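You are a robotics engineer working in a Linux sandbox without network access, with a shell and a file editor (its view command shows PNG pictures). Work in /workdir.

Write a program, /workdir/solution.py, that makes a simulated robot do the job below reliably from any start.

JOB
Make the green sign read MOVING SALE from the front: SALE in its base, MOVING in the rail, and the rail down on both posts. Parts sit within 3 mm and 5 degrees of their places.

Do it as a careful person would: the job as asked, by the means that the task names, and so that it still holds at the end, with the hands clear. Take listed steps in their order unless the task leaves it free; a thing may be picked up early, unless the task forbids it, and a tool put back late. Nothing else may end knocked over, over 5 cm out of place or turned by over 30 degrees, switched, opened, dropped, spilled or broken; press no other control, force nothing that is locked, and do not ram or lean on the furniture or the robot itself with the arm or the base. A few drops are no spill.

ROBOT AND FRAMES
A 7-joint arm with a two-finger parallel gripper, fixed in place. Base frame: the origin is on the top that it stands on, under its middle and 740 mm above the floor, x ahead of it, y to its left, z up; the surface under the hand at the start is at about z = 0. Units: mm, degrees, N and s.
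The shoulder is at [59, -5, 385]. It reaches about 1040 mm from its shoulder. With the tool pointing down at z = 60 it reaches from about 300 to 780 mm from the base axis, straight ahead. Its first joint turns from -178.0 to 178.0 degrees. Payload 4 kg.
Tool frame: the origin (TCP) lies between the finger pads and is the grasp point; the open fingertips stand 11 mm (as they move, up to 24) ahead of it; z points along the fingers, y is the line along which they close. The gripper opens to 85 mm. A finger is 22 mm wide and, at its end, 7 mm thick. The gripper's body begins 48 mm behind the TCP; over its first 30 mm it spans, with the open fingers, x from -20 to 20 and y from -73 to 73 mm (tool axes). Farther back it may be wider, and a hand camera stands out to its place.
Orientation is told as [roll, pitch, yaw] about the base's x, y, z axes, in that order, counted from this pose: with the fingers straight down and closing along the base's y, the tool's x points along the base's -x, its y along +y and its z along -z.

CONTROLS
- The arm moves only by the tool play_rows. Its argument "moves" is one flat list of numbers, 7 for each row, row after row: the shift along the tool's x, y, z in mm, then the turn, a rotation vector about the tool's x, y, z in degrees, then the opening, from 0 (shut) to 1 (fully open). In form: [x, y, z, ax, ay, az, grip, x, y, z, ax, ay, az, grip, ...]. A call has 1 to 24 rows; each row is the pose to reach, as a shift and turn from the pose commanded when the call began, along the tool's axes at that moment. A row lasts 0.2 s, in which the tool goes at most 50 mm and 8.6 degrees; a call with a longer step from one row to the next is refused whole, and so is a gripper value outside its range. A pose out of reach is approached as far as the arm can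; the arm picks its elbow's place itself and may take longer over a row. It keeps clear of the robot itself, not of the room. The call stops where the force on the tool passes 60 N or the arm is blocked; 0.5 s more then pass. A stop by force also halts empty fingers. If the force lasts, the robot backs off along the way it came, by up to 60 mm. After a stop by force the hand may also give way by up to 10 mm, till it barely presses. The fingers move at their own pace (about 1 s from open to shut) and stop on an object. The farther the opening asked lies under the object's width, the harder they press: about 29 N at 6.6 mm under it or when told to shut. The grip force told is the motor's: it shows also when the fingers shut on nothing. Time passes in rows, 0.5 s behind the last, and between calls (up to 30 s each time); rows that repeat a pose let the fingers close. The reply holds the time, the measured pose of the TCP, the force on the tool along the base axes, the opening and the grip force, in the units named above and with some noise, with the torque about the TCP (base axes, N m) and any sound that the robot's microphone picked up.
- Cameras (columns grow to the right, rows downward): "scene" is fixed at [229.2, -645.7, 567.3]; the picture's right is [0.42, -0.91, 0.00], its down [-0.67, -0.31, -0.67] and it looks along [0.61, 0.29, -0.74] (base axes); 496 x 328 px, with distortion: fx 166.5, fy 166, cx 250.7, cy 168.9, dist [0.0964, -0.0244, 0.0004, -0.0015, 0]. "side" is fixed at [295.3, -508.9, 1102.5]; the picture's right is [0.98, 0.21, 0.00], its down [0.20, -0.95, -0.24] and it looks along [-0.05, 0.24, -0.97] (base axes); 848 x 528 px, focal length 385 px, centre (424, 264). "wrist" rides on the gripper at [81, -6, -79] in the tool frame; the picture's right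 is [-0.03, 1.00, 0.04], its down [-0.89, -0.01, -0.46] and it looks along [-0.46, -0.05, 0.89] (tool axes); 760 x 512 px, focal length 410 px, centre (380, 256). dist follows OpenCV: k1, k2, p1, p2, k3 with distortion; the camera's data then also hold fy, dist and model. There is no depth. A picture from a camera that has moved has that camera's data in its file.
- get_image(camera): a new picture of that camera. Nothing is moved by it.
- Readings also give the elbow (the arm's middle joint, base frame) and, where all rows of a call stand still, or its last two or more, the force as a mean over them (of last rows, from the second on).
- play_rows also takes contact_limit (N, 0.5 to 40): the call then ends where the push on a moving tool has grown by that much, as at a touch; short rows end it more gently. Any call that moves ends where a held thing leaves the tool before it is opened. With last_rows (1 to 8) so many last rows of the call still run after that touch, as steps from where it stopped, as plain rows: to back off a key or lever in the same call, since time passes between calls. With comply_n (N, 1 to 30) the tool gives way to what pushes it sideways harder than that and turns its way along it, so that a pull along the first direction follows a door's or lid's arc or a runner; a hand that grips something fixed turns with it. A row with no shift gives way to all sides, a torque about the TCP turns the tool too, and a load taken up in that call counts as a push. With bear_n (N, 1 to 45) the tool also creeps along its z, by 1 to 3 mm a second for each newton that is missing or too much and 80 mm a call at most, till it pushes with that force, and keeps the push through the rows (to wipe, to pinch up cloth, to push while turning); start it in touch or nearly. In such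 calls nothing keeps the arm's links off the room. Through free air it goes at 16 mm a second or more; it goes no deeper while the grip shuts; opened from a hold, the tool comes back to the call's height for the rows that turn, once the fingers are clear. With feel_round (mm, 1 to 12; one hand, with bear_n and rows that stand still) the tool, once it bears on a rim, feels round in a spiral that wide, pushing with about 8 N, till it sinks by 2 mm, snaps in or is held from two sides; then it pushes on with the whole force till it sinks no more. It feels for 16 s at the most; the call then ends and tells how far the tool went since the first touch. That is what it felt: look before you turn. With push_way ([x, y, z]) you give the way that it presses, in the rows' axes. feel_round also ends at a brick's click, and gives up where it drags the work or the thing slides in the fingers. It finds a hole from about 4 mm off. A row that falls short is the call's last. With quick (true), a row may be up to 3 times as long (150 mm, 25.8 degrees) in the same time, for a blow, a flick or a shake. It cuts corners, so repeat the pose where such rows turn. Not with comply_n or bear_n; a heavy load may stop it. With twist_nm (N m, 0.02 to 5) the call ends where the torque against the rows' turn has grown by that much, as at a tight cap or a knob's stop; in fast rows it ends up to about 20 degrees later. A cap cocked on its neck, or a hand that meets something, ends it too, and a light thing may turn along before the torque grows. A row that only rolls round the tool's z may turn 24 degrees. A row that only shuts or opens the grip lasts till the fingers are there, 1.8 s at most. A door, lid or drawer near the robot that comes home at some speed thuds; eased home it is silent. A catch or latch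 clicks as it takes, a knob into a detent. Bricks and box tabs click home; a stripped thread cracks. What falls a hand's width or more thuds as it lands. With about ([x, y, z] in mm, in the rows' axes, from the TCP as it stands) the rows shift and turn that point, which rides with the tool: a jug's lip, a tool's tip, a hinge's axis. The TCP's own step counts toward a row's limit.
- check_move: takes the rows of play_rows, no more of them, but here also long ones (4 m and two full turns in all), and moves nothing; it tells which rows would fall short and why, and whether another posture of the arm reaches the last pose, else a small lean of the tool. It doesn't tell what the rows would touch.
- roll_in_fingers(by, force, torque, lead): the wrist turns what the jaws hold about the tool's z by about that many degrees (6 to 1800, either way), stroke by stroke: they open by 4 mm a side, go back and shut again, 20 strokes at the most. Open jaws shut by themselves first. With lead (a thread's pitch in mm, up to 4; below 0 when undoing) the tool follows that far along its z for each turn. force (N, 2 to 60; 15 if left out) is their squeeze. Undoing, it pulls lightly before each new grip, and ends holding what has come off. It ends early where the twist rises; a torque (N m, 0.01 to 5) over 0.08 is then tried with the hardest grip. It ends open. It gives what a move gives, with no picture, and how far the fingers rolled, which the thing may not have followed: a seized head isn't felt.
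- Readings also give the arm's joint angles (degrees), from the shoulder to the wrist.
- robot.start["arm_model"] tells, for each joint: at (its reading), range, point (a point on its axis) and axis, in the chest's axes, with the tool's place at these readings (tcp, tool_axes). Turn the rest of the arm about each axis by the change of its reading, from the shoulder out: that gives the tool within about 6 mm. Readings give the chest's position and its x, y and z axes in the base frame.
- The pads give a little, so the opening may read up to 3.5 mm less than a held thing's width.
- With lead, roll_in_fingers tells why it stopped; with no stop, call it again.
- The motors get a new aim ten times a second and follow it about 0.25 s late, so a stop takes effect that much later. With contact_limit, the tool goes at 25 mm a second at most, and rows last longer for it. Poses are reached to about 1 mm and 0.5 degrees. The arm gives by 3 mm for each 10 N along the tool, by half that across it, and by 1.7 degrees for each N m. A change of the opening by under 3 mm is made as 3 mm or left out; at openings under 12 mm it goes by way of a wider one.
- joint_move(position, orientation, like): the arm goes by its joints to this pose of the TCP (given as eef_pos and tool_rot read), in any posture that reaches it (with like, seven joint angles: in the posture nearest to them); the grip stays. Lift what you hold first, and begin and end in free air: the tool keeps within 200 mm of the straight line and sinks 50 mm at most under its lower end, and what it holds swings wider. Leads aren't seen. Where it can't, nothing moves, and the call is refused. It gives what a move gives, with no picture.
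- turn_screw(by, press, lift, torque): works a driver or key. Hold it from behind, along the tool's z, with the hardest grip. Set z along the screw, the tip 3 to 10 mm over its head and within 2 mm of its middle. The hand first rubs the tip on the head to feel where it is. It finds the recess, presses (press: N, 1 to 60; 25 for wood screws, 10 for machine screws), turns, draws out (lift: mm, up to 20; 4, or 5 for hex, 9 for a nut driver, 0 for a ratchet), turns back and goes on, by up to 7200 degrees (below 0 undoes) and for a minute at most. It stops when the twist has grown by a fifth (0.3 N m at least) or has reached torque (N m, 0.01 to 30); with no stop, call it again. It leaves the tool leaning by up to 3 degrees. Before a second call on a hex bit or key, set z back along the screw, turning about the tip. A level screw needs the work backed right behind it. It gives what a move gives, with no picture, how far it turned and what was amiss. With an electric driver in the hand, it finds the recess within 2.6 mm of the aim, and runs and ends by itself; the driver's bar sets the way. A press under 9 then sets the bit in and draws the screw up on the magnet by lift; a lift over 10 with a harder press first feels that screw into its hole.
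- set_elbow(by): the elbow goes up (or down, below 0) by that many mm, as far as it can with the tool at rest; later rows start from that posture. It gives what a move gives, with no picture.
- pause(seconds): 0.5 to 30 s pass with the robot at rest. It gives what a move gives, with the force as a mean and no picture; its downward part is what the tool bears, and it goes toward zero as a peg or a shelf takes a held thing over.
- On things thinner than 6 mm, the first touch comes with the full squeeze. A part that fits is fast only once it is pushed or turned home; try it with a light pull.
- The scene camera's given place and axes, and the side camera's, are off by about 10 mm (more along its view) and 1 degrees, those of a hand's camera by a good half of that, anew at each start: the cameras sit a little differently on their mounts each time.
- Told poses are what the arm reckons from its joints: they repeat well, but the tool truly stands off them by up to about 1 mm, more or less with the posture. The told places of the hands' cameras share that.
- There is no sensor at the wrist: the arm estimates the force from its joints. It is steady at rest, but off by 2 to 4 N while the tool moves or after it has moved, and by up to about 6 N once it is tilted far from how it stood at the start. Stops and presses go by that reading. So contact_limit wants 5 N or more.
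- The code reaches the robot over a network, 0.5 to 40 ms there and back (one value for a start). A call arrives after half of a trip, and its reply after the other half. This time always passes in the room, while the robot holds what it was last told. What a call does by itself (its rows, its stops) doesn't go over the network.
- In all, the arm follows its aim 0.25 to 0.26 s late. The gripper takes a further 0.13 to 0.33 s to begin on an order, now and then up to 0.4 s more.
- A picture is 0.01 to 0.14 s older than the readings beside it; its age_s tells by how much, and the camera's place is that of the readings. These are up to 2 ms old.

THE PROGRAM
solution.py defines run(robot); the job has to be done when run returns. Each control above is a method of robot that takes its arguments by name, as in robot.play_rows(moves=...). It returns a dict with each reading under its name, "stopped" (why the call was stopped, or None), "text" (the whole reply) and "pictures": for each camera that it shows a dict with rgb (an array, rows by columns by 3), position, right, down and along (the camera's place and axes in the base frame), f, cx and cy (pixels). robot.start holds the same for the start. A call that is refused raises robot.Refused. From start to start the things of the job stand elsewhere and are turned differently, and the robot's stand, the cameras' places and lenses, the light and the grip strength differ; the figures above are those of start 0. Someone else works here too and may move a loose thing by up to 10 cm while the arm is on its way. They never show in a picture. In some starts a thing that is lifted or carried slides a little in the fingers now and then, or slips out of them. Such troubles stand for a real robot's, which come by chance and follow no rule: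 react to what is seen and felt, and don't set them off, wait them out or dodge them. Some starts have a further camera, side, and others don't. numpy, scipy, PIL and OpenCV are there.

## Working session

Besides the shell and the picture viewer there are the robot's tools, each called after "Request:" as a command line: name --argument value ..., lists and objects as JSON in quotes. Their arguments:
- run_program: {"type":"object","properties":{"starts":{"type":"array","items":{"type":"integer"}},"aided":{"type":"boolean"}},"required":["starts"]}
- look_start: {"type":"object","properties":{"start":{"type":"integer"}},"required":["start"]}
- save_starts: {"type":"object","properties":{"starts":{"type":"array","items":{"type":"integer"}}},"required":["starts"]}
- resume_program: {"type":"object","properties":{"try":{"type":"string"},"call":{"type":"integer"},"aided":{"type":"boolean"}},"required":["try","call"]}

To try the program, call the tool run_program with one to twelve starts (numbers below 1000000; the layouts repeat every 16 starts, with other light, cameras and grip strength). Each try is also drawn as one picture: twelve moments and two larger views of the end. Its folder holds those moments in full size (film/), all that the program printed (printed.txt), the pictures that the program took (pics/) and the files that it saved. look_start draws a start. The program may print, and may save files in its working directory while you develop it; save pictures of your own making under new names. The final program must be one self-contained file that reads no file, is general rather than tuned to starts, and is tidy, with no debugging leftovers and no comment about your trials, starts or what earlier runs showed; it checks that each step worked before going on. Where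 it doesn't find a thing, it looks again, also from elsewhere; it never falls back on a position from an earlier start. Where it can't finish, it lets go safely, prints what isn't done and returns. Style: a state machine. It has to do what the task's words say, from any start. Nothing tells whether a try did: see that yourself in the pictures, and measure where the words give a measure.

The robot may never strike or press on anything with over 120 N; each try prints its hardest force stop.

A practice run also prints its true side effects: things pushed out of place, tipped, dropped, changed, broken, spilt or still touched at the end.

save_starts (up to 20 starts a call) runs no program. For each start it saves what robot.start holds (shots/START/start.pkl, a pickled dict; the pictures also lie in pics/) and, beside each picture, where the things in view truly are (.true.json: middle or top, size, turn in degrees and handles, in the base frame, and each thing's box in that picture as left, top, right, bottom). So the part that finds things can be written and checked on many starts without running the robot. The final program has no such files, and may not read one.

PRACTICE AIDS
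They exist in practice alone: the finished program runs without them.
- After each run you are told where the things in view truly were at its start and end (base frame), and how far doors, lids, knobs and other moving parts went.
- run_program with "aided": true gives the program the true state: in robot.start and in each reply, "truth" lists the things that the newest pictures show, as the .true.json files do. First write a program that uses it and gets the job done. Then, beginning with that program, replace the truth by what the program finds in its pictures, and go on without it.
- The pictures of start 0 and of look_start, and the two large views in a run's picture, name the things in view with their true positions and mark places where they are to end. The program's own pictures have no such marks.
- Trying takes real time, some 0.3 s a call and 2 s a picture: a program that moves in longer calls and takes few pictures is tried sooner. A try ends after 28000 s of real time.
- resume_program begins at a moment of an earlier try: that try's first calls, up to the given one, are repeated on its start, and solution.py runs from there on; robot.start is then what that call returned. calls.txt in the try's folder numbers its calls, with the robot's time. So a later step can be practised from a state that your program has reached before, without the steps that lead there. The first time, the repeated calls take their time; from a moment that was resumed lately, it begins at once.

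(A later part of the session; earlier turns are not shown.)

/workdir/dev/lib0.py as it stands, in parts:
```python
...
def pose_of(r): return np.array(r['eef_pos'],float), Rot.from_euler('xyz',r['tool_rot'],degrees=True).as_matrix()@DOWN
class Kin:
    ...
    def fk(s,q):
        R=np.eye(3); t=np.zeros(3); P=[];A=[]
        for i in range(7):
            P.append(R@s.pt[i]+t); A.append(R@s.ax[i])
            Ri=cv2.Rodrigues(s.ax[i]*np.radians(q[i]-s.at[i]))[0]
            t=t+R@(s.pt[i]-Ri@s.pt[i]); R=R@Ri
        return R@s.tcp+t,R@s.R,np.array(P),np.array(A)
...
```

View /workdir/m.png

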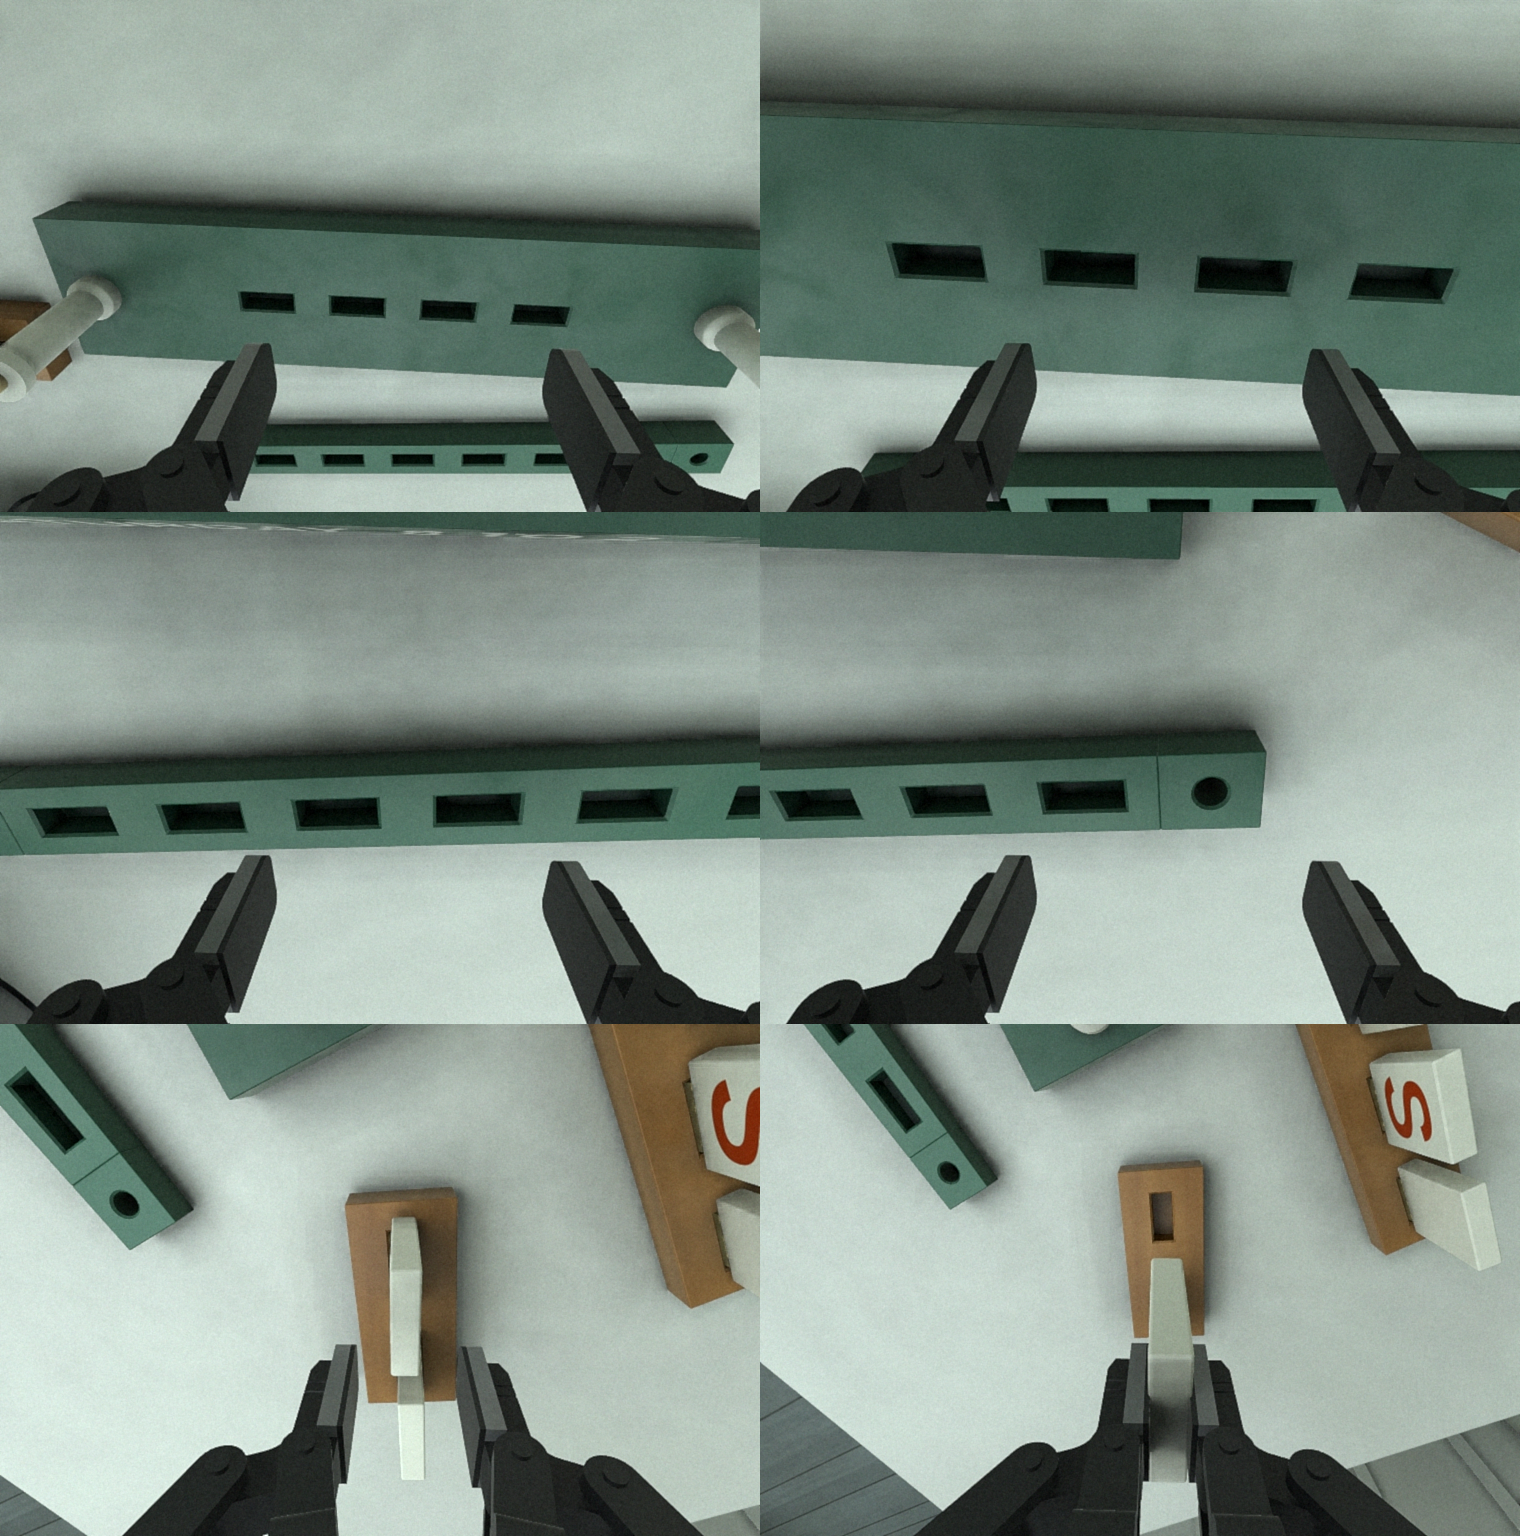

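View /workdir/runs/004_start0/film.png

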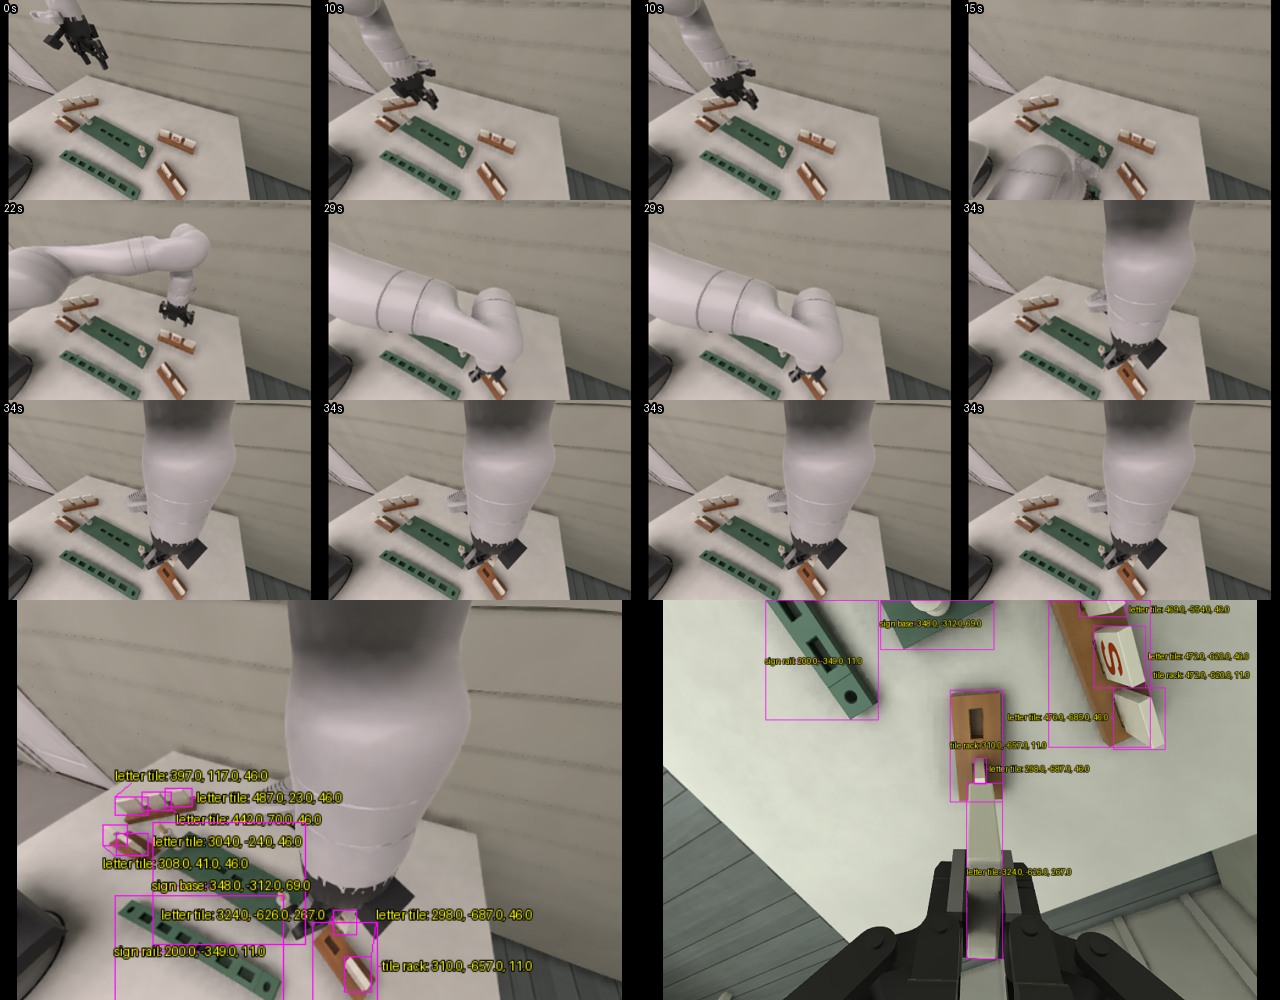

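```bash
cd /workdir; cat > /tmp/t.py <<'E'
exec(open('dev/lib0.py').read())
import json
def ray(c,u,v): return c['along']+(u-c['cx'])/c['f']*c['right']+(v-c['cy'])/c['f']*c['down']
def hit(c,u,v,z):
    d=ray(c,u,v); return c['position']+d*(z-c['position'][2])/d[2]
d=pickle.load(open('shots/0/start.pkl','rb')); c=d['pictures']['side']
print('plate',[hit(c,u,v,100) for u,v in [(322,197),(395,210),(419,103)]])
print('table',[hit(c,u,v,0) for u,v in [(257,521),(599,520),(607,250),(550,110),(420,91)]])
d=pickle.load(open('shots/3/start.pkl','rb')); c=d['pictures']['side']; k=848/636
print('plate',[hit(c,u*k,(v-396)*k,100) for u,v in [(290,434),(287,501),(420,508),(418,437),(400,448)]])
print('table',[hit(c,u*k,(v-396)*k,0) for u,v in [(80,495),(595,702),(492,790),(215,790),(100,600)]])
for s in range(20):
    d=pickle.load(open(f'shots/{s}/start.pkl','rb')); c=d['pictures']['wrist']; p,R=pose_of(d)
    print(s,R.T@(c['position']-p),R.T@c['along'],R.T@c['right'],c['f'],c.get('dist'))
E
python3 /tmp/t.py; python3 - <<'E'
import cv2,numpy as np
a=cv2.imread('/workdir/runs/004_start0/pics/007_wrist.png')[225:325,110:400]
b=cv2.imread('/workdir/runs/004_start0/pics/012_wrist.png')[225:325,240:530]
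c=cv2.imread('/workdir/runs/004_start0/pics/027_wrist.png')[212:512,330:490]
d=cv2.imread('/workdir/runs/004_start0/pics/025_wrist.png')[212:512,330:490]
L=cv2.resize(np.vstack([a,b]),None,fx=3,fy=3,interpolation=cv2.INTER_CUBIC)
R=cv2.resize(np.hstack([c,d]),None,fx=2,fy=2,interpolation=cv2.INTER_CUBIC)
cv2.imwrite('/workdir/m.png',np.hstack([cv2.convertScaleAbs(L,alpha=1.6),R]))
E
```

```text
plate [array([ -77.51, -130.3 ,  100.  ]), array([ 132.12, -126.13,  100.  ]), array([125.68, 223.94, 100.  ])]
table [array([ -37.34, -979.84,    0.  ]), array([ 809.13, -799.46,    0.  ]), array([763.49, -82.09,   0.  ]), array([535.93, 359.79,   0.  ]), array([102.38, 342.86,   0.  ])]
plate [array([ -94.2 , -129.78,  100.  ]), array([ 109.54, -125.27,  100.  ]), array([115.47, 218.95, 100.  ]), array([-99.01, 219.55, 100.  ]), array([-62.16, 170.  , 100.  ])]
table [array([  60.11, -734.22,    0.  ]), array([579.61, 665.75,   0.  ]), array([791.19, 393.74,   0.  ]), array([ 818.08, -258.43,    0.  ]), array([ 369.14, -617.07,    0.  ])]
0 [ 82.9  -6.9 -78.9] [-0.45 -0.04  0.89] [-0.03  1.    0.04] 409.6 None
1 [ 81.1  -1.6 -77.6] [-0.4  -0.04  0.92] [0.05 1.   0.07] 384.1 None
2 [ 79.89  -5.24 -75.7 ] [-0.38  0.01  0.92] [0.04 1.   0.  ] 447.5 None
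3 [ 84.6  -5.4 -79.3] [-0.42  0.05  0.91] [-0.02  1.   -0.07] 408.7 None
4 [ 85.9  -0.8 -74. ] [-0.37  0.01  0.93] [-0.05  1.   -0.03] 393.2 None
5 [ 83.     0.63 -73.7 ] [-0.49  0.03  0.87] [-0.07  0.99 -0.08] 412.1 None
6 [ 85.37   3.07 -77.05] [-0.43 -0.05  0.9 ] [-0.    1.    0.05] 391.1 None
7 [ 78.8  -0.6 -75.2] [-0.46  0.    0.89] [-0.04  1.   -0.02] 446.0 None
8 [ 84.47  -3.1  -76.25] [-0.49 -0.05  0.87] [0.01 1.   0.07] 395.6 None
9 [ 85.   -0.3 -73.2] [-0.46 -0.05  0.89] [0.02 1.   0.06] 425.9 None
10 [ 84.7   0.8 -72.9] [-0.44 -0.    0.9 ] [-0.02  1.   -0.01] 433.8 None
11 [ 81.6  -2.6 -79.4] [-0.45 -0.02  0.89] [0.01 1.   0.03] 368.5 None
12 [ 79.36  -6.16 -77.45] [-0.36  0.02  0.93] [-0.03  1.   -0.04] 357.4 None
13 [ 84.3   1.8 -76.5] [-0.46 -0.06  0.89] [-0.08  1.    0.03] 435.7 None
14 [ 85.8    1.85 -79.2 ] [-0.43 -0.06  0.9 ] [-0.12  0.99  0.01] 395.9 None
15 [ 81.3    0.96 -79.2 ] [-0.35  0.05  0.94] [-0.    1.   -0.05] 400.3 None
16 [ 87.1   -0.22 -74.2 ] [-0.41 -0.07  0.91] [0.05 0.99 0.1 ] 380.8 None
17 [ 79.6    0.14 -76.8 ] [-0.45  0.06  0.89] [ 0.04  1.   -0.04] 363.9 None
18 [ 84.37   4.9  -76.75] [-0.4   0.02  0.92] [-0.    1.   -0.02] 449.3 None
19 [ 80.46  -3.04 -79.44] [-0.46 -0.    0.89] [-0.02  1.   -0.01] 406.0 None
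```

View /workdir/m.png

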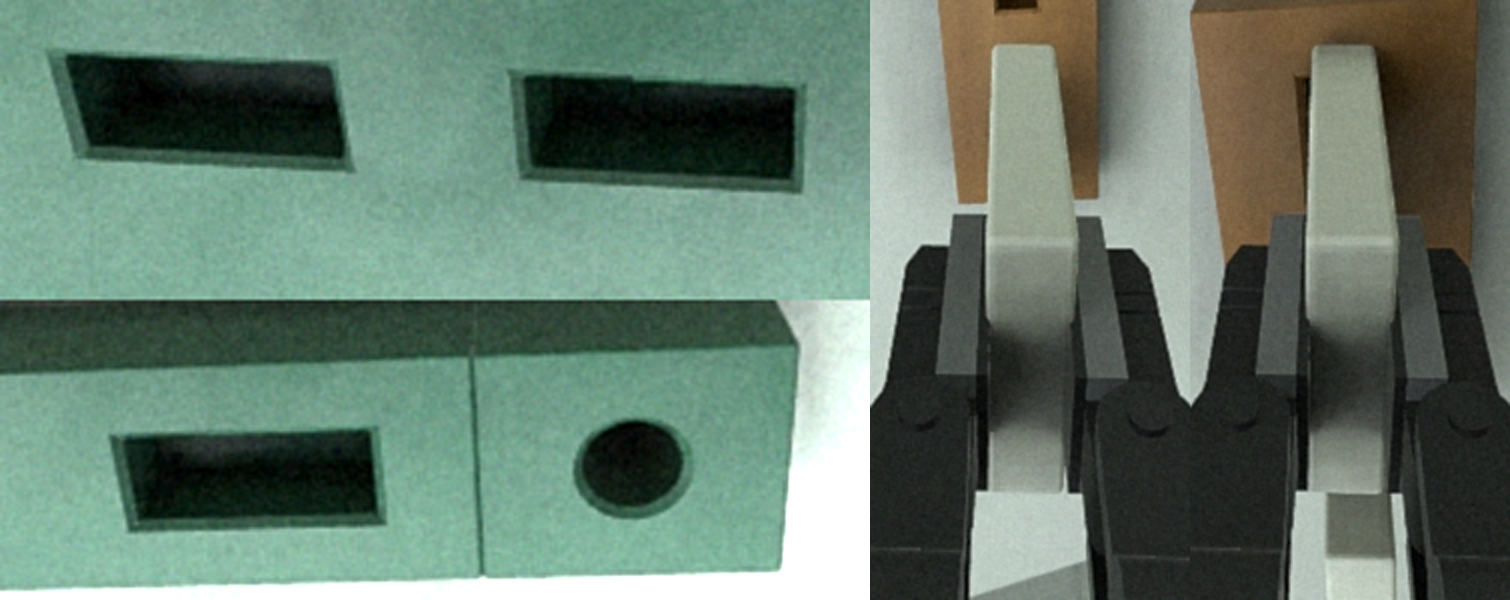

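```bash
mkdir -p /workdir/src; cd /workdir; cat > src/a_head.py <<'E'
"""Assemble the green sign so that it reads MOVING SALE from the front."""
import itertools

import cv2
import numpy as np
from scipy.optimize import linear_sum_assignment
from scipy.spatial.transform import Rotation

# ---------------------------------------------------------------- poses
# A pose is a 4 x 4 matrix, in mm.

X, Y, Z = np.eye(3)


def shift(x=0.0, y=0.0, z=0.0):
    pose = np.eye(4)
    pose[:3, 3] = x, y, z
    return pose


def turn(rotvec):
    """The pose that turns by a rotation vector in degrees."""
    pose = np.eye(4)
    pose[:3, :3] = cv2.Rodrigues(np.radians(np.asarray(rotvec, float)))[0]
    return pose


def turn_of(pose):
    return Rotation.from_matrix(pose[:3, :3]).as_rotvec(degrees=True)


def inv(pose):
    return np.linalg.inv(pose)


def apply(pose, points):
    return np.asarray(points, float) @ pose[:3, :3].T + pose[:3, 3]


def flat_pose(x, y, z, yaw):
    return shift(x, y, z) @ turn(Z * yaw)


def heading(vector):
    return np.degrees(np.arctan2(vector[1], vector[0]))


def wrap(angle):
    return (angle + 180.0) % 360.0 - 180.0


def norm(vectors):
    return np.linalg.norm(vectors, axis=-1)


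def unit(vectors):
    return vectors / np.maximum(norm(vectors), 1e-9)[..., None]


def angle_between(a, b):
    return np.degrees(np.arccos(np.clip(unit(a) @ unit(b), -1.0, 1.0)))


def difference(a, b):
    """How far two poses lie apart, in mm and in degrees."""
    return norm(a[:3, 3] - b[:3, 3]), norm(turn_of(inv(a) @ b))


def grid(*axes):
    return np.array(list(itertools.product(*axes)), float)


DOWN = turn(Y * 180.0)
HALF_TURN = turn(Z * 180.0)


class Trouble(Exception):
    """A step did not go as it should."""


E
cat > src/b_arm.py <<'E'
# ---------------------------------------------------------------- the arm

FULL_GAP = 85.0


class Arm:
    """Moves the tool to poses of the base frame and keeps the newest readings."""

    def __init__(self, robot):
        self.robot = robot
        self.reading = robot.start
        self.aim = self.pose
        self.opening = FULL_GAP
        model = robot.start["arm_model"]
        base, shoulder, elbow, wrist = np.array(model["point"])[[0, 1, 3, 5]]
        self.shoulder = np.array([base[0], base[1], shoulder[2]]) + robot.start["chest position"]
        self.upper, self.fore, self.hand = norm(np.array([elbow - shoulder, wrist - elbow, model["tcp"] - wrist]))

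    @property
    def pose(self):
        pose = shift(*self.reading["eef_pos"])
        pose[:3, :3] = Rotation.from_euler("xyz", self.reading["tool_rot"], degrees=True).as_matrix()
        return pose @ DOWN

    @property
    def gap(self):
        return self.reading["finger_gap"]

    @property
    def force(self):
        return np.array(self.reading["force"])

    def polar(self, pose):
        """A tool pose as bearing and radius of the wrist, height of the tool, two leans and a spin."""
        wrist = pose[:3, 3] - self.hand * pose[:3, 2] - self.shoulder
        bearing = heading(wrist)
        local = turn(-Z * bearing) @ pose
        lean = unit(np.cross(-Z, local[:3, 2])) * angle_between(-Z, local[:3, 2])
        spin = heading((turn(-lean) @ local)[:3, 0])
        return np.array([bearing, norm(wrist[:2]), pose[2, 3], lean[0], lean[1], spin])

    def from_polar(self, polar):
        bearing, radius, height, lean_x, lean_y, spin = polar
        pose = turn(Z * bearing) @ turn([lean_x, lean_y, 0.0]) @ turn(Z * (spin + 180.0)) @ DOWN
        pose[:3, 3] = self.shoulder + apply(turn(Z * bearing), X * radius) + self.hand * pose[:3, 2]
        pose[2, 3] = height
        return pose

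    def strain(self, pose):
        """Zero for a pose well within the joints' ranges, more near their ends, infinite beyond."""
        wrist = pose[:3, 3] - self.hand * pose[:3, 2] - self.shoulder
        span, radius = norm(wrist), norm(wrist[:2])
        stretch = self.upper + self.fore - span
        if stretch < 6.0 or radius < 255.0 or abs(heading(wrist)) > 125.0:
            return np.inf
        at_wrist = np.arccos((span ** 2 + self.fore ** 2 - self.upper ** 2) / (2.0 * span * self.fore))
        slope = np.arctan2(wrist[2], radius) - at_wrist
        forearm = np.append(wrist[:2] / radius * np.cos(slope), np.sin(slope))
        bend = angle_between(forearm, pose[:3, 2])
        if bend > 110.0:
            return np.inf
        spin = abs(self.polar(pose)[5])
        excess = [(30.0 - stretch) / 15.0, (350.0 - radius) / 50.0, (18.0 - bend) / 10.0, (spin - 140.0) / 25.0]
        return float(np.sum(np.maximum(excess, 0.0) ** 2))

    def play(self, poses, opening=None, **options):
        """Play one row for each pose. False if the arm was stopped on the way."""
        self.opening = self.opening if opening is None else opening
        for first in range(0, len(poses), 24):
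            batch = poses[first:first + 24]
            steps = [inv(self.aim) @ pose for pose in batch]
            rows = [[*step[:3, 3], *turn_of(step), self.opening / FULL_GAP] for step in steps]
            self.reading = self.robot.play_rows(moves=np.ravel(rows).tolist(), **options)
            self.aim = batch[-1]
            if self.reading["stopped"]:
                self.aim = self.pose
                return False
        return True

    def line(self, goal, step=40.0, settle=0, **options):
        """Go straight to a pose, by at most `step` mm a row."""
        way = inv(self.aim) @ goal
        spin = turn_of(way)
        count = int(max(norm(way[:3, 3]) / step, norm(spin) / min(8.0, step))) + 1
        poses = [self.aim @ shift(*way[:3, 3] * part) @ turn(spin * part) for part in np.arange(1, count + 1) / count]
        return self.play(poses + [goal] * settle, **options)

    def arc(self, goal):
        """The poses of a swing round the first joint that keeps the last joint within its range."""
        start, end = self.polar(self.aim), self.polar(goal)
        last_joint = self.reading["joint angles"][6]
        start[5] = last_joint + wrap(start[5] - last_joint)
        fine = [self.from_polar(start + (end - start) * part) for part in np.linspace(0.0, 1.0, 13)]
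        longest = np.max([difference(a, b) for a, b in zip(fine, fine[1:])], axis=0)
        count = int(12 * max(longest / [45.0, 8.0])) + 1
        return [self.from_polar(start + (end - start) * part) for part in np.arange(1, count + 1) / count]

    def unwind(self, goal):
        """Go by the joints to a pose, in the posture with the elbow up."""
        polar = self.polar(goal)
        angles = Rotation.from_matrix((goal @ DOWN)[:3, :3]).as_euler("xyz", degrees=True)
        self.reading = self.robot.joint_move(position=goal[:3, 3].tolist(), orientation=angles.tolist(),
                                             like=[polar[0], 20.0, 0.0, 80.0, 0.0, 60.0, polar[5]])
        self.aim = self.pose if self.reading["stopped"] else goal

    def set_fingers(self, opening):
        return self.play([self.aim] * 3, opening)


E
cat > dev/rec.py <<'E'


# ---- development recorder
import pickle as _pickle, time as _time, traceback as _tb
np.set_printoptions(precision=2, suppress=True, linewidth=170)
class _Rec:
    def __init__(s, robot):
        s._r=robot; s.start=robot.start; s.Refused=robot.Refused; s._log=[('start',{},s._pack(robot.start))]
    def _pack(s,r):
        r=dict(r); r['pictures']={c:{**p,'rgb':None} for c,p in r.get('pictures',{}).items()}; return r
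    def __getattr__(s,name):
        def call(**kw):
            try: r=getattr(s._r,name)(**kw)
            except s.Refused as e:
                s._log.append((name,kw,str(e))); raise
            s._log.append((name,kw,s._pack(r))); return r
        return call
_run=run
def run(robot):
    r=_Rec(robot); t=_time.time()
    try: _run(r)
    finally:
        _pickle.dump(r._log,open('log.pkl','wb')); print('real %.0f s cpu %.0f s'%(_time.time()-t,_time.process_time()))
E
cat > dev/e2.py <<'E'
def show(tag,a):
    r=a.reading; d=inv(a.aim)@a.pose
    print(tag,r['time_s'],d[:3,3],turn_of(d),r['force'],r['finger_gap'],r['joint angles'],r['stopped'])
def run(robot):
    a=Arm(robot); things={}
    def snap():
        r=robot.get_image(camera='wrist')
        for t in r['truth']: things[t['name']]=t
    for t in robot.start['truth']: things[t['name']]=t
    bs=[-75,-25,25,75]
    if a.polar(a.pose)[0]>0: bs=bs[::-1]
    for i,b in enumerate(bs):
        g=a.from_polar([b,215,420,0,-30,0])
        if i==0: a.unwind(g)
        else: a.play(a.arc(g))
        show('survey',a); snap()
    B=things['sign base']; Tb=flat_pose(*B['centre'][:2],B['foot_top_z'][0],B['yaw'])
    for x,y,z,yaw in [(0,-60,220,90),(-110,0,190,0),(0,60,220,-90),(110,0,190,180)]:
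        g=Tb@flat_pose(x,y,z,yaw)@DOWN
        print(a.strain(g),a.polar(g))
        a.play(a.arc(g)); show('cal',a); a.play([g]*2); show('cal',a); snap()
E
cat src/a_head.py src/b_arm.py dev/e2.py dev/rec.py > solution.py
```

```text
(no output)
```

Request:
run_program --starts '[1]' --aided true

```text
start 1: the program ran to its end; ended at 31 s after 20 calls; force stops 0; side effects: none; picture: runs/005_start1/film.png
truly, at the start (base frame, mm): sign rail middle [295.0, 36.0, 4.0], turned -148.0 degrees; letter tile middle [212.0, -403.0, 39.0], turned 53.0 degrees; letter tile middle [711.0, -13.0, 39.0], turned 38.0 degrees; letter tile middle [598.0, 249.0, 39.0], turned 64.0 degrees; letter tile middle [40.0, -240.0, 39.0], turned 42.0 degrees; letter tile middle [660.0, -53.0, 39.0], turned 38.0 degrees; letter tile middle [569.0, 190.0, 39.0], turned 64.0 degrees; letter tile middle [88.0, -196.0, 39.0], turned -137.0 degrees; letter tile middle [172.0, -455.0, 39.0], turned -128.0 degrees; letter tile middle [251.0, -351.0, 39.0], turned 52.0 degrees; letter tile middle [762.0, 28.0, 39.0], turned 38.0 degrees; sign base middle [405.0, -84.0, 61.0], turned -141.0 degrees
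truly, at the end (base frame, mm): sign rail middle [295.0, 36.0, 4.0], turned -148.0 degrees; letter tile middle [212.0, -403.0, 39.0], turned 53.0 degrees; letter tile middle [711.0, -13.0, 39.0], turned 38.0 degrees; letter tile middle [598.0, 249.0, 39.0], turned 64.0 degrees; letter tile middle [40.0, -240.0, 39.0], turned 42.0 degrees; letter tile middle [660.0, -53.0, 39.0], turned 38.0 degrees; letter tile middle [569.0, 190.0, 39.0], turned 64.0 degrees; letter tile middle [88.0, -196.0, 39.0], turned -137.0 degrees; letter tile middle [172.0, -455.0, 39.0], turned -128.0 degrees; letter tile middle [251.0, -351.0, 39.0], turned 52.0 degrees; letter tile middle [762.0, 28.0, 39.0], turned 38.0 degrees; sign base middle [405.0, -84.0, 61.0], turned -141.0 degrees; tile rack middle [212.0, -403.0, 4.0], turned -127.0 degrees; tile rack middle [64.0, -218.0, 4.0], turned -138.0 degrees
survey 8.5 [-0.06  0.27 -0.15] [-0.1  0.  -0. ] [1.7, -0.8, 0.4] 85.0 [-109.6, -11.8, -26.9, 120.6, -13.2, 40.7, 14.5] None
survey 10.8 [-0.57 -0.2   0.13] [ 0.1 -0.1  0. ] [-0.4, -0.8, 0.7] 85.0 [-98.2, -20.2, -50.3, 120.2, -35.2, 48.7, 38.8] None
survey 14.0 [ 0.27 -0.31 -0.19] [-0.15  0.3  -0.09] [-0.3, -1.3, 1.7] 85.0 [-84.9, -46.5, -48.8, 120.4, -61.5, 82.8, 70.3] None
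survey 15.6 [-23.1  134.98 -12.41] [-10.93  -0.12  18.8 ] [-0.4, -0.2, 2.3] 85.0 [-80.0, -65.5, -35.2, 120.6, -68.8, 116.6, 85.1] None
0.6591494740635326 [ -6.94 309.41 213.    -0.    -0.   135.94]
cal 18.9 [-63.7 -96.8  -0.5] [-0.12  0.08 21.6 ] [0.0, 1.8, -1.2] 85.0 [-172.2, -26.4, -126.6, 126.4, -32.6, 41.9, 175.4] None
cal 19.8 [-63.83 -96.65  -0.1 ] [ 0.02 -0.1  21.8 ] [-0.2, 2.0, -1.5] 85.0 [-171.9, -26.6, -126.3, 126.4, -32.7, 41.9, 175.2] None
0.0 [ -1.97 430.64 183.    -0.     0.    40.97]
cal 22.7 [-126.43  100.06    0.8 ] [ 0.2   0.04 21.6 ] [-0.4, -0.7, -0.8] 85.0 [-166.3, -51.5, -112.9, 105.8, -54.4, 62.6, 92.4] None
cal 23.6 [-126.46   99.78    0.7 ] [-0.02  0.1  21.6 ] [-0.8, -0.7, -0.6] 85.0 [-166.2, -51.4, -112.9, 106.1, -54.6, 62.3, 92.6] None
0.0 [-18.85 404.34 213.     0.     0.   -32.15]
cal 27.4 [ 55.51 139.73  -0.1 ] [-0.22  0.06 21.4 ] [-0.4, 0.2, -1.3] 85.0 [-175.3, -65.7, -86.1, 109.0, -65.6, 85.5, 31.8] None
cal 28.3 [ 55.57 139.65  -0.1 ] [-0.22  0.06 21.4 ] [-0.3, 0.3, -1.3] 85.0 [-175.3, -65.7, -86.1, 109.0, -65.6, 85.5, 31.8] None
0.9492010963614688 [ -30.57  301.29  183.      0.     -0.   -110.43]
cal 29.0 [  34.37 -110.59  -28.3 ] [ -0.03   0.15 -64.6 ] [-0.8, 0.2, 0.0] 85.0 [-175.4, -63.8, -88.0, 110.2, -64.5, 82.8, 28.1] None
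cal 30.7 [  34.57 -110.68  -29.3 ] [ -0.12   0.2  -64.7 ] [-0.6, -0.1, -0.3] 85.0 [-175.4, -63.7, -87.8, 110.1, -64.4, 82.9, 28.1] None
real 26 s cpu 1 s
```

```bash
cd /workdir; python3 - <<'E'
s=open('src/b_arm.py').read()
a=s.index('    def strain'); b=s.index('    def play')
s=s[:a]+'''    def joints(self, pose):
        """The joint angles for a pose with the elbow straight up, or None beyond the arm's length."""
        wrist = pose[:3, 3] - self.hand * pose[:3, 2] - self.shoulder
        span = norm(wrist)
        if not self.upper - self.fore < span < self.upper + self.fore:
            return None
        elbow = np.arccos((span ** 2 - self.upper ** 2 - self.fore ** 2) / (2.0 * self.upper * self.fore))
        lift = np.arccos(wrist[2] / span) - np.arcsin(self.fore * np.sin(elbow) / span)
        bearing, lift, elbow = heading(wrist), np.degrees(lift), np.degrees(elbow)
        rest = turn(-Y * (lift + elbow)) @ turn(-Z * bearing) @ pose @ HALF_TURN
        bend = angle_between(rest[:3, 2], Z)
        return np.array([bearing, lift, 0.0, elbow, -heading(rest[:, 2]), bend, -heading([-rest[2, 0], rest[2, 1]])])

    def strain(self, pose):
        """Zero for a pose well within the joints' ranges, more near their ends, infinite beyond."""
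        joints = self.joints(pose)
        if joints is None:
            return np.inf
        bearing, _, _, elbow, roll, bend, spin = np.abs(joints)
        if bearing > 125.0 or not 14.0 < elbow < 140.0 or bend > 112.0 or spin > 174.0 or roll > 110.0:
            return np.inf
        excess = [(35.0 - elbow) / 15.0, (elbow - 125.0) / 10.0, (18.0 - bend) / 10.0, (spin - 150.0) / 20.0]
        return float(np.sum(np.maximum(excess, 0.0) ** 2))

'''+s[b:]
s=s.replace('''            if self.reading["stopped"]:
                self.aim = self.pose
                return False
''','''            if self.reading["stopped"] or difference(self.aim, self.pose)[0] > 12.0:
                self.aim = self.pose
                return False
''')
a=s.index('    def arc'); b=s.index('    def set_fingers')
s=s[:a]+'''    def swing(self, goal):
        """Go round the first joint to a pose, with the elbow up. False if the arm was stopped on the way."""
        start, end = self.polar(self.aim), self.polar(goal)
        count = int(abs(end[0] - start[0]) / 60.0) + 1
        for part in np.arange(1, count + 1) / count:
            pose = self.from_polar(start + (end - start) * part)
            angles = Rotation.from_matrix((pose @ DOWN)[:3, :3]).as_euler("xyz", degrees=True)
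            self.reading = self.robot.joint_move(position=pose[:3, 3].tolist(), orientation=angles.tolist(),
                                                 like=self.joints(pose).tolist())
            self.aim = pose
            if self.reading["stopped"]:
                self.aim = self.pose
                return False
        return True

'''+s[b:]
open('src/b_arm.py','w').write(s)
s=open('dev/e2.py').read()
s=s.replace("        if i==0: a.unwind(g)\n        else: a.play(a.arc(g))\n","        a.swing(g)\n").replace("a.play(a.arc(g))","a.swing(g)").replace("a.polar(g))","a.joints(g))")
open('dev/e2.py','w').write(s)
E
cat src/a_head.py src/b_arm.py dev/e2.py dev/rec.py > solution.py
```

```text
(no output)
```

Request:
run_program --starts '[1]' --aided true

```text
start 1: the program crashed; ended at 0 s after 1 calls; force stops 0; side effects: none; picture: runs/006_start1/film.png
truly, at the start (base frame, mm): sign rail middle [295.0, 36.0, 4.0], turned -148.0 degrees; letter tile middle [212.0, -403.0, 39.0], turned 53.0 degrees; letter tile middle [711.0, -13.0, 39.0], turned 38.0 degrees; letter tile middle [598.0, 249.0, 39.0], turned 64.0 degrees; letter tile middle [40.0, -240.0, 39.0], turned 42.0 degrees; letter tile middle [660.0, -53.0, 39.0], turned 38.0 degrees; letter tile middle [569.0, 190.0, 39.0], turned 64.0 degrees; letter tile middle [88.0, -196.0, 39.0], turned -137.0 degrees; letter tile middle [172.0, -455.0, 39.0], turned -128.0 degrees; letter tile middle [251.0, -351.0, 39.0], turned 52.0 degrees; letter tile middle [762.0, 28.0, 39.0], turned 38.0 degrees; sign base middle [405.0, -84.0, 61.0], turned -141.0 degrees
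truly, at the end (base frame, mm): sign rail middle [295.0, 36.0, 4.0], turned -148.0 degrees; letter tile middle [212.0, -403.0, 39.0], turned 53.0 degrees; letter tile middle [711.0, -13.0, 39.0], turned 38.0 degrees; letter tile middle [598.0, 249.0, 39.0], turned 64.0 degrees; letter tile middle [40.0, -240.0, 39.0], turned 42.0 degrees; letter tile middle [660.0, -53.0, 39.0], turned 38.0 degrees; letter tile middle [569.0, 190.0, 39.0], turned 64.0 degrees; letter tile middle [88.0, -196.0, 39.0], turned -137.0 degrees; letter tile middle [172.0, -455.0, 39.0], turned -128.0 degrees; letter tile middle [251.0, -351.0, 39.0], turned 52.0 degrees; letter tile middle [762.0, 28.0, 39.0], turned 38.0 degrees; sign base middle [405.0, -84.0, 61.0], turned -141.0 degrees
real 0 s cpu 0 s
Traceback (most recent call last):
  File "solution.py", line 234, in run
    try: _run(r)
         ~~~~^^^
  File "solution.py", line 207, in run
    a.swing(g)
    ~~~~~~~^^^
  File "solution.py", line 182, in swing
    self.reading = self.robot.joint_move(position=pose[:3, 3].tolist(), orientation=angles.tolist(),
                   ~~~~~~~~~~~~~~~~~~~~~^^^^^^^^^^^^^^^^^^^^^^^^^^^^^^^^^^^^^^^^^^^^^^^^^^^^^^^^^^^^
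  File "solution.py", line 226, in call
    try: r=getattr(s._r,name)(**kw)
           ~~~~~~~~~~~~~~~~~~^^^^^^
Refused: it found no way there; nothing moved
```

```bash
cd /workdir; cat > /tmp/t.py <<'E'
exec(open('dev/lib0.py').read())
st=pickle.load(open('shots/1/start.pkl','rb')); k=Kin(st)
exec(open('src/a_head.py').read()+open('src/b_arm.py').read())
class R: start=st
a=Arm(R)
L=pickle.load(open('runs/006_start1/log.pkl','rb')); print(L[1])
print(k.fk(L[1][1]['like'])[:2], a.polar(a.aim))
for pol in ([-50,350,385,0,-15,-77],[30,500,100,10,-25,100],[30,500,100,0,0,100]):
    g=a.from_polar(pol); q=a.joints(g); p,Rr,_,_=k.fk(q); print(q,p-g[:3,3],np.abs(Rr-g[:3,:3]).max())
L=pickle.load(open('runs/005_start1/log.pkl','rb')); print(L[1][1],L[1][2]['text'][:200]);  print(L[7][2]['text'][:400])
E
python3 /tmp/t.py
```

```text
('joint_move', {'position': [155.79834610790144, -357.15108987499957, 420.0], 'orientation': [-6.3611093629270335e-15, 29.999999999999964, 105.00000000000001], 'like': [-75.0, -10.9009116959852, 0.0, 121.3603561392674, -1.0500882603218564e-15, 39.540555556717834, -2.629265793657219e-15]}, 'it found no way there; nothing moved')
(array([ 157.2 , -356.68,  419.98]), array([[ 0.22, -0.97,  0.13],
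       [-0.84, -0.26, -0.48],
       [ 0.5 ,  0.  , -0.87]])) [ -26.04  488.6   350.3     0.     -0.   -153.96]
[-50.     7.97   0.   103.97  -0.    53.05 -77.  ] [ 1.12  1.09 -0.03] 0.000410002752648575
[ 30.    52.27   0.    95.61 -54.95  11.85 152.2 ] [-0.6   1.36  0.14] 0.0004945505957323348
[ 30.    48.47   0.    95.5    0.    36.04 100.  ] [-0.77  1.35  0.01] 0.0004273874635810637
{'position': [155.7983461079015, -357.1510898749997, 420.0], 'orientation': [-6.3611093629270335e-15, 29.999999999999993, 105.00000000000001], 'like': [np.float64(-75.0), 20.0, 0.0, 80.0, 0.0, 60.0, np.float64(-5.06809935263541e-15)]} time_s: 8.5
eef_pos: [155.5, -357.1, 420.1]
tool_rot: [0.1, 30.0, 105.0]
force: [1.7, -0.8, 0.4]
wrist_torque: [0.28, 0.12, -0.3]
finger_gap: 85.0
grip_force: 0.1
joint angles: [-109.6, -11.8, -26.9, 
time_s: 15.6
eef_pos: [279.4, 296.9, 419.2]
tool_rot: [0.1, 29.9, -126.7]
force: [-0.4, -0.2, 2.3]
wrist_torque: [-0.28, 0.23, -0.04]
finger_gap: 85.0
grip_force: 0.1
joint angles: [-80.0, -65.5, -35.2, 120.6, -68.8, 116.6, 85.1]
elbow: [-13.1, 377.1, 556.0]
out of reach, approached as far as the arm can: row 5 (row 5: the arm would meet the robot's body; short by 18.0 mm and 3.0 degrees)
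joints a
```

```bash
cd /workdir; sed -i 's/\[b,215,420,0,-30,0\]/[b,315,430,0,-24,0]/; s/(0,-60,220,90),(-110,0,190,0),(0,60,220,-90),(110,0,190,180)/(0,0,220,90),(-60,0,190,0),(0,40,220,-90),(60,0,190,180)/' dev/e2.py
python3 - <<'E'
s=open('dev/e2.py').read()
s=s.replace("        a.swing(g); show('cal',a)","        if a.strain(g)>20: continue\n        try: a.swing(g)\n        except robot.Refused as e: print(e); continue\n        show('cal',a)")
open('dev/e2.py','w').write(s)
E
cat src/a_head.py src/b_arm.py dev/e2.py dev/rec.py > solution.py
```

```text
(no output)
```

Request:
run_program --starts '[1]' --aided true

```text
start 1: the program ran to its end; ended at 44 s after 21 calls; force stops 0; side effects: none; picture: runs/007_start1/film.png
truly, at the start (base frame, mm): sign rail middle [295.0, 36.0, 4.0], turned -148.0 degrees; letter tile middle [212.0, -403.0, 39.0], turned 53.0 degrees; letter tile middle [711.0, -13.0, 39.0], turned 38.0 degrees; letter tile middle [598.0, 249.0, 39.0], turned 64.0 degrees; letter tile middle [40.0, -240.0, 39.0], turned 42.0 degrees; letter tile middle [660.0, -53.0, 39.0], turned 38.0 degrees; letter tile middle [569.0, 190.0, 39.0], turned 64.0 degrees; letter tile middle [88.0, -196.0, 39.0], turned -137.0 degrees; letter tile middle [172.0, -455.0, 39.0], turned -128.0 degrees; letter tile middle [251.0, -351.0, 39.0], turned 52.0 degrees; letter tile middle [762.0, 28.0, 39.0], turned 38.0 degrees; sign base middle [405.0, -84.0, 61.0], turned -141.0 degrees
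truly, at the end (base frame, mm): sign rail middle [295.0, 36.0, 4.0], turned -148.0 degrees; letter tile middle [212.0, -403.0, 39.0], turned 53.0 degrees; letter tile middle [711.0, -13.0, 39.0], turned 38.0 degrees; letter tile middle [598.0, 249.0, 39.0], turned 64.0 degrees; letter tile middle [40.0, -240.0, 39.0], turned 42.0 degrees; letter tile middle [660.0, -53.0, 39.0], turned 38.0 degrees; letter tile middle [569.0, 190.0, 39.0], turned 64.0 degrees; letter tile middle [88.0, -196.0, 39.0], turned -137.0 degrees; letter tile middle [172.0, -455.0, 39.0], turned -128.0 degrees; letter tile middle [251.0, -351.0, 39.0], turned 52.0 degrees; letter tile middle [762.0, 28.0, 39.0], turned 38.0 degrees; sign base middle [405.0, -84.0, 61.0], turned -141.0 degrees; tile rack middle [64.0, -218.0, 4.0], turned -138.0 degrees; tile rack middle [212.0, -403.0, 4.0], turned -127.0 degrees; tile rack middle [711.0, -13.0, 4.0], turned -142.0 degrees; tile rack middle [584.0, 219.0, 4.0], turned -116.0 degrees
survey 7.8 [0.28 0.44 0.45] [ 0.14 -0.2  -0.09] [2.0, -1.0, 0.5] 85.0 [-66.4, 1.9, 9.4, 105.2, -0.9, 49.1, 1.3] None
survey 10.5 [ 0.06 -0.43  0.25] [ 0.06 -0.1   0.09] [-0.7, -1.3, 0.4] 85.0 [-37.6, 2.5, -13.0, 104.7, 0.8, 49.0, -0.7] None
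survey 13.9 [ 0.16 -0.28 -0.26] [-0.06  0.   -0.09] [0.2, -0.7, 1.1] 85.0 [18.5, 2.2, -6.7, 105.0, 0.5, 48.8, -0.3] None
survey 16.8 [-0.08 -0.35 -0.47] [ 0.06 -0.2   0.09] [-0.8, 0.4, -0.8] 85.0 [59.7, 2.5, -15.6, 104.5, 0.9, 49.2, -0.8] None
0.0 [-13.69  22.94   0.   119.66   0.    37.4  142.69]
cal 25.3 [ 0.11 -0.3   0.3 ] [0.2 0.  0.1] [-0.1, 0.5, -1.8] 85.0 [-16.3, 23.2, -3.3, 119.5, 2.5, 37.5, 140.2] None
cal 26.2 [ 0.14 -0.01 -0.1 ] [ 0.2 -0.1  0.1] [-0.1, 0.6, -1.8] 85.0 [-16.2, 23.1, -3.3, 119.5, 2.5, 37.5, 140.1] None
0.0 [ -6.74  30.19   0.   114.3    0.    35.51  45.74]
cal 31.7 [ 0.02  0.09 -0.3 ] [ 0.1  0.1 -0.1] [-0.7, -0.6, 0.2] 85.0 [-6.5, 30.2, 0.8, 114.2, -0.9, 35.6, 46.9] None
cal 32.6 [-0.06  0.03 -0.1 ] [ 0.1  0.1 -0.1] [-0.6, -0.6, 0.3] 85.0 [-6.5, 30.2, 0.8, 114.2, -0.9, 35.6, 46.9] None
0.0 [-17.27  26.05   0.   113.79  -0.    40.16 -33.73]
cal 37.3 [0.21 0.39 0.1 ] [ 0.2  0.1 -0.2] [-0.5, 1.7, -0.8] 85.0 [-17.0, 26.0, 0.9, 114.0, -0.8, 39.9, -32.5] None
cal 38.2 [0.14 0.33 0.3 ] [ 0.2 -0.  -0.2] [-0.5, 1.5, -0.7] 85.0 [-16.9, 26.0, 0.9, 114.0, -0.8, 39.9, -32.5] None
0.05518646504424276 [ -22.21   24.13    0.    127.35   -0.     28.52 -118.79]
cal 43.2 [ 0.36 -0.02 -0.7 ] [-0.  -0.1 -0. ] [0.0, 0.0, -1.4] 85.0 [-21.9, 24.0, 0.8, 127.4, -0.9, 28.6, -117.4] None
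cal 44.1 [ 0.3   0.06 -0.4 ] [-0.1 -0.1 -0.1] [-0.2, 0.0, -1.5] 85.0 [-21.9, 24.1, 0.8, 127.3, -0.9, 28.6, -117.4] None
real 31 s cpu 0 s
```

```bash
cd /workdir; python3 - <<'E'
s=open('dev/e2.py').read()
s=s.replace("    print(tag,r['time_s']","    if tag[0]=='!': print(tag,r['time_s']").replace("        print(a.strain(g),a.joints(g))\n","")
s+='''    if B['size'][0]<428.5: return
    a.swing(Tb@flat_pose(150,-30,190,-90)@DOWN); a.line(Tb@flat_pose(150,-30,150,-90)@DOWN@shift(0,0,-25),settle=2); snap()
    a.line(Tb@flat_pose(190,60,175,-90)@DOWN); a.line(Tb@flat_pose(190,60,130,-90)@DOWN@turn(Y*-25),settle=2); snap()
    a.line(Tb@flat_pose(190,60,200,-90)@DOWN)
    T=flat_pose(250,-399,78,4+180)@DOWN
    a.swing(shift(z=120)@T); a.set_fingers(35); a.line(T); a.play([T],0); show('!grip',a); a.line(shift(z=100)@T); snap()
    a.swing(flat_pose(420,-330,150,150)@DOWN); a.line(flat_pose(420,-330,70,150)@DOWN@turn(X*25)); a.set_fingers(85); print(a.reading['text'][-400:],a.reading.keys())
    a.line(flat_pose(420,-330,100,150)@DOWN,settle=2); snap(); print([t for t in robot.get_image(camera='wrist')['truth'] if t['tilt']])
    a.line(flat_pose(400,-320,50,150)@DOWN,settle=2); snap()
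    a.line(flat_pose(420,-330,50,60)@DOWN,settle=2); snap()
'''
open('dev/e2.py','w').write(s)
E
cat src/a_head.py src/b_arm.py dev/e2.py dev/rec.py > solution.py
```

```text
(no output)
```

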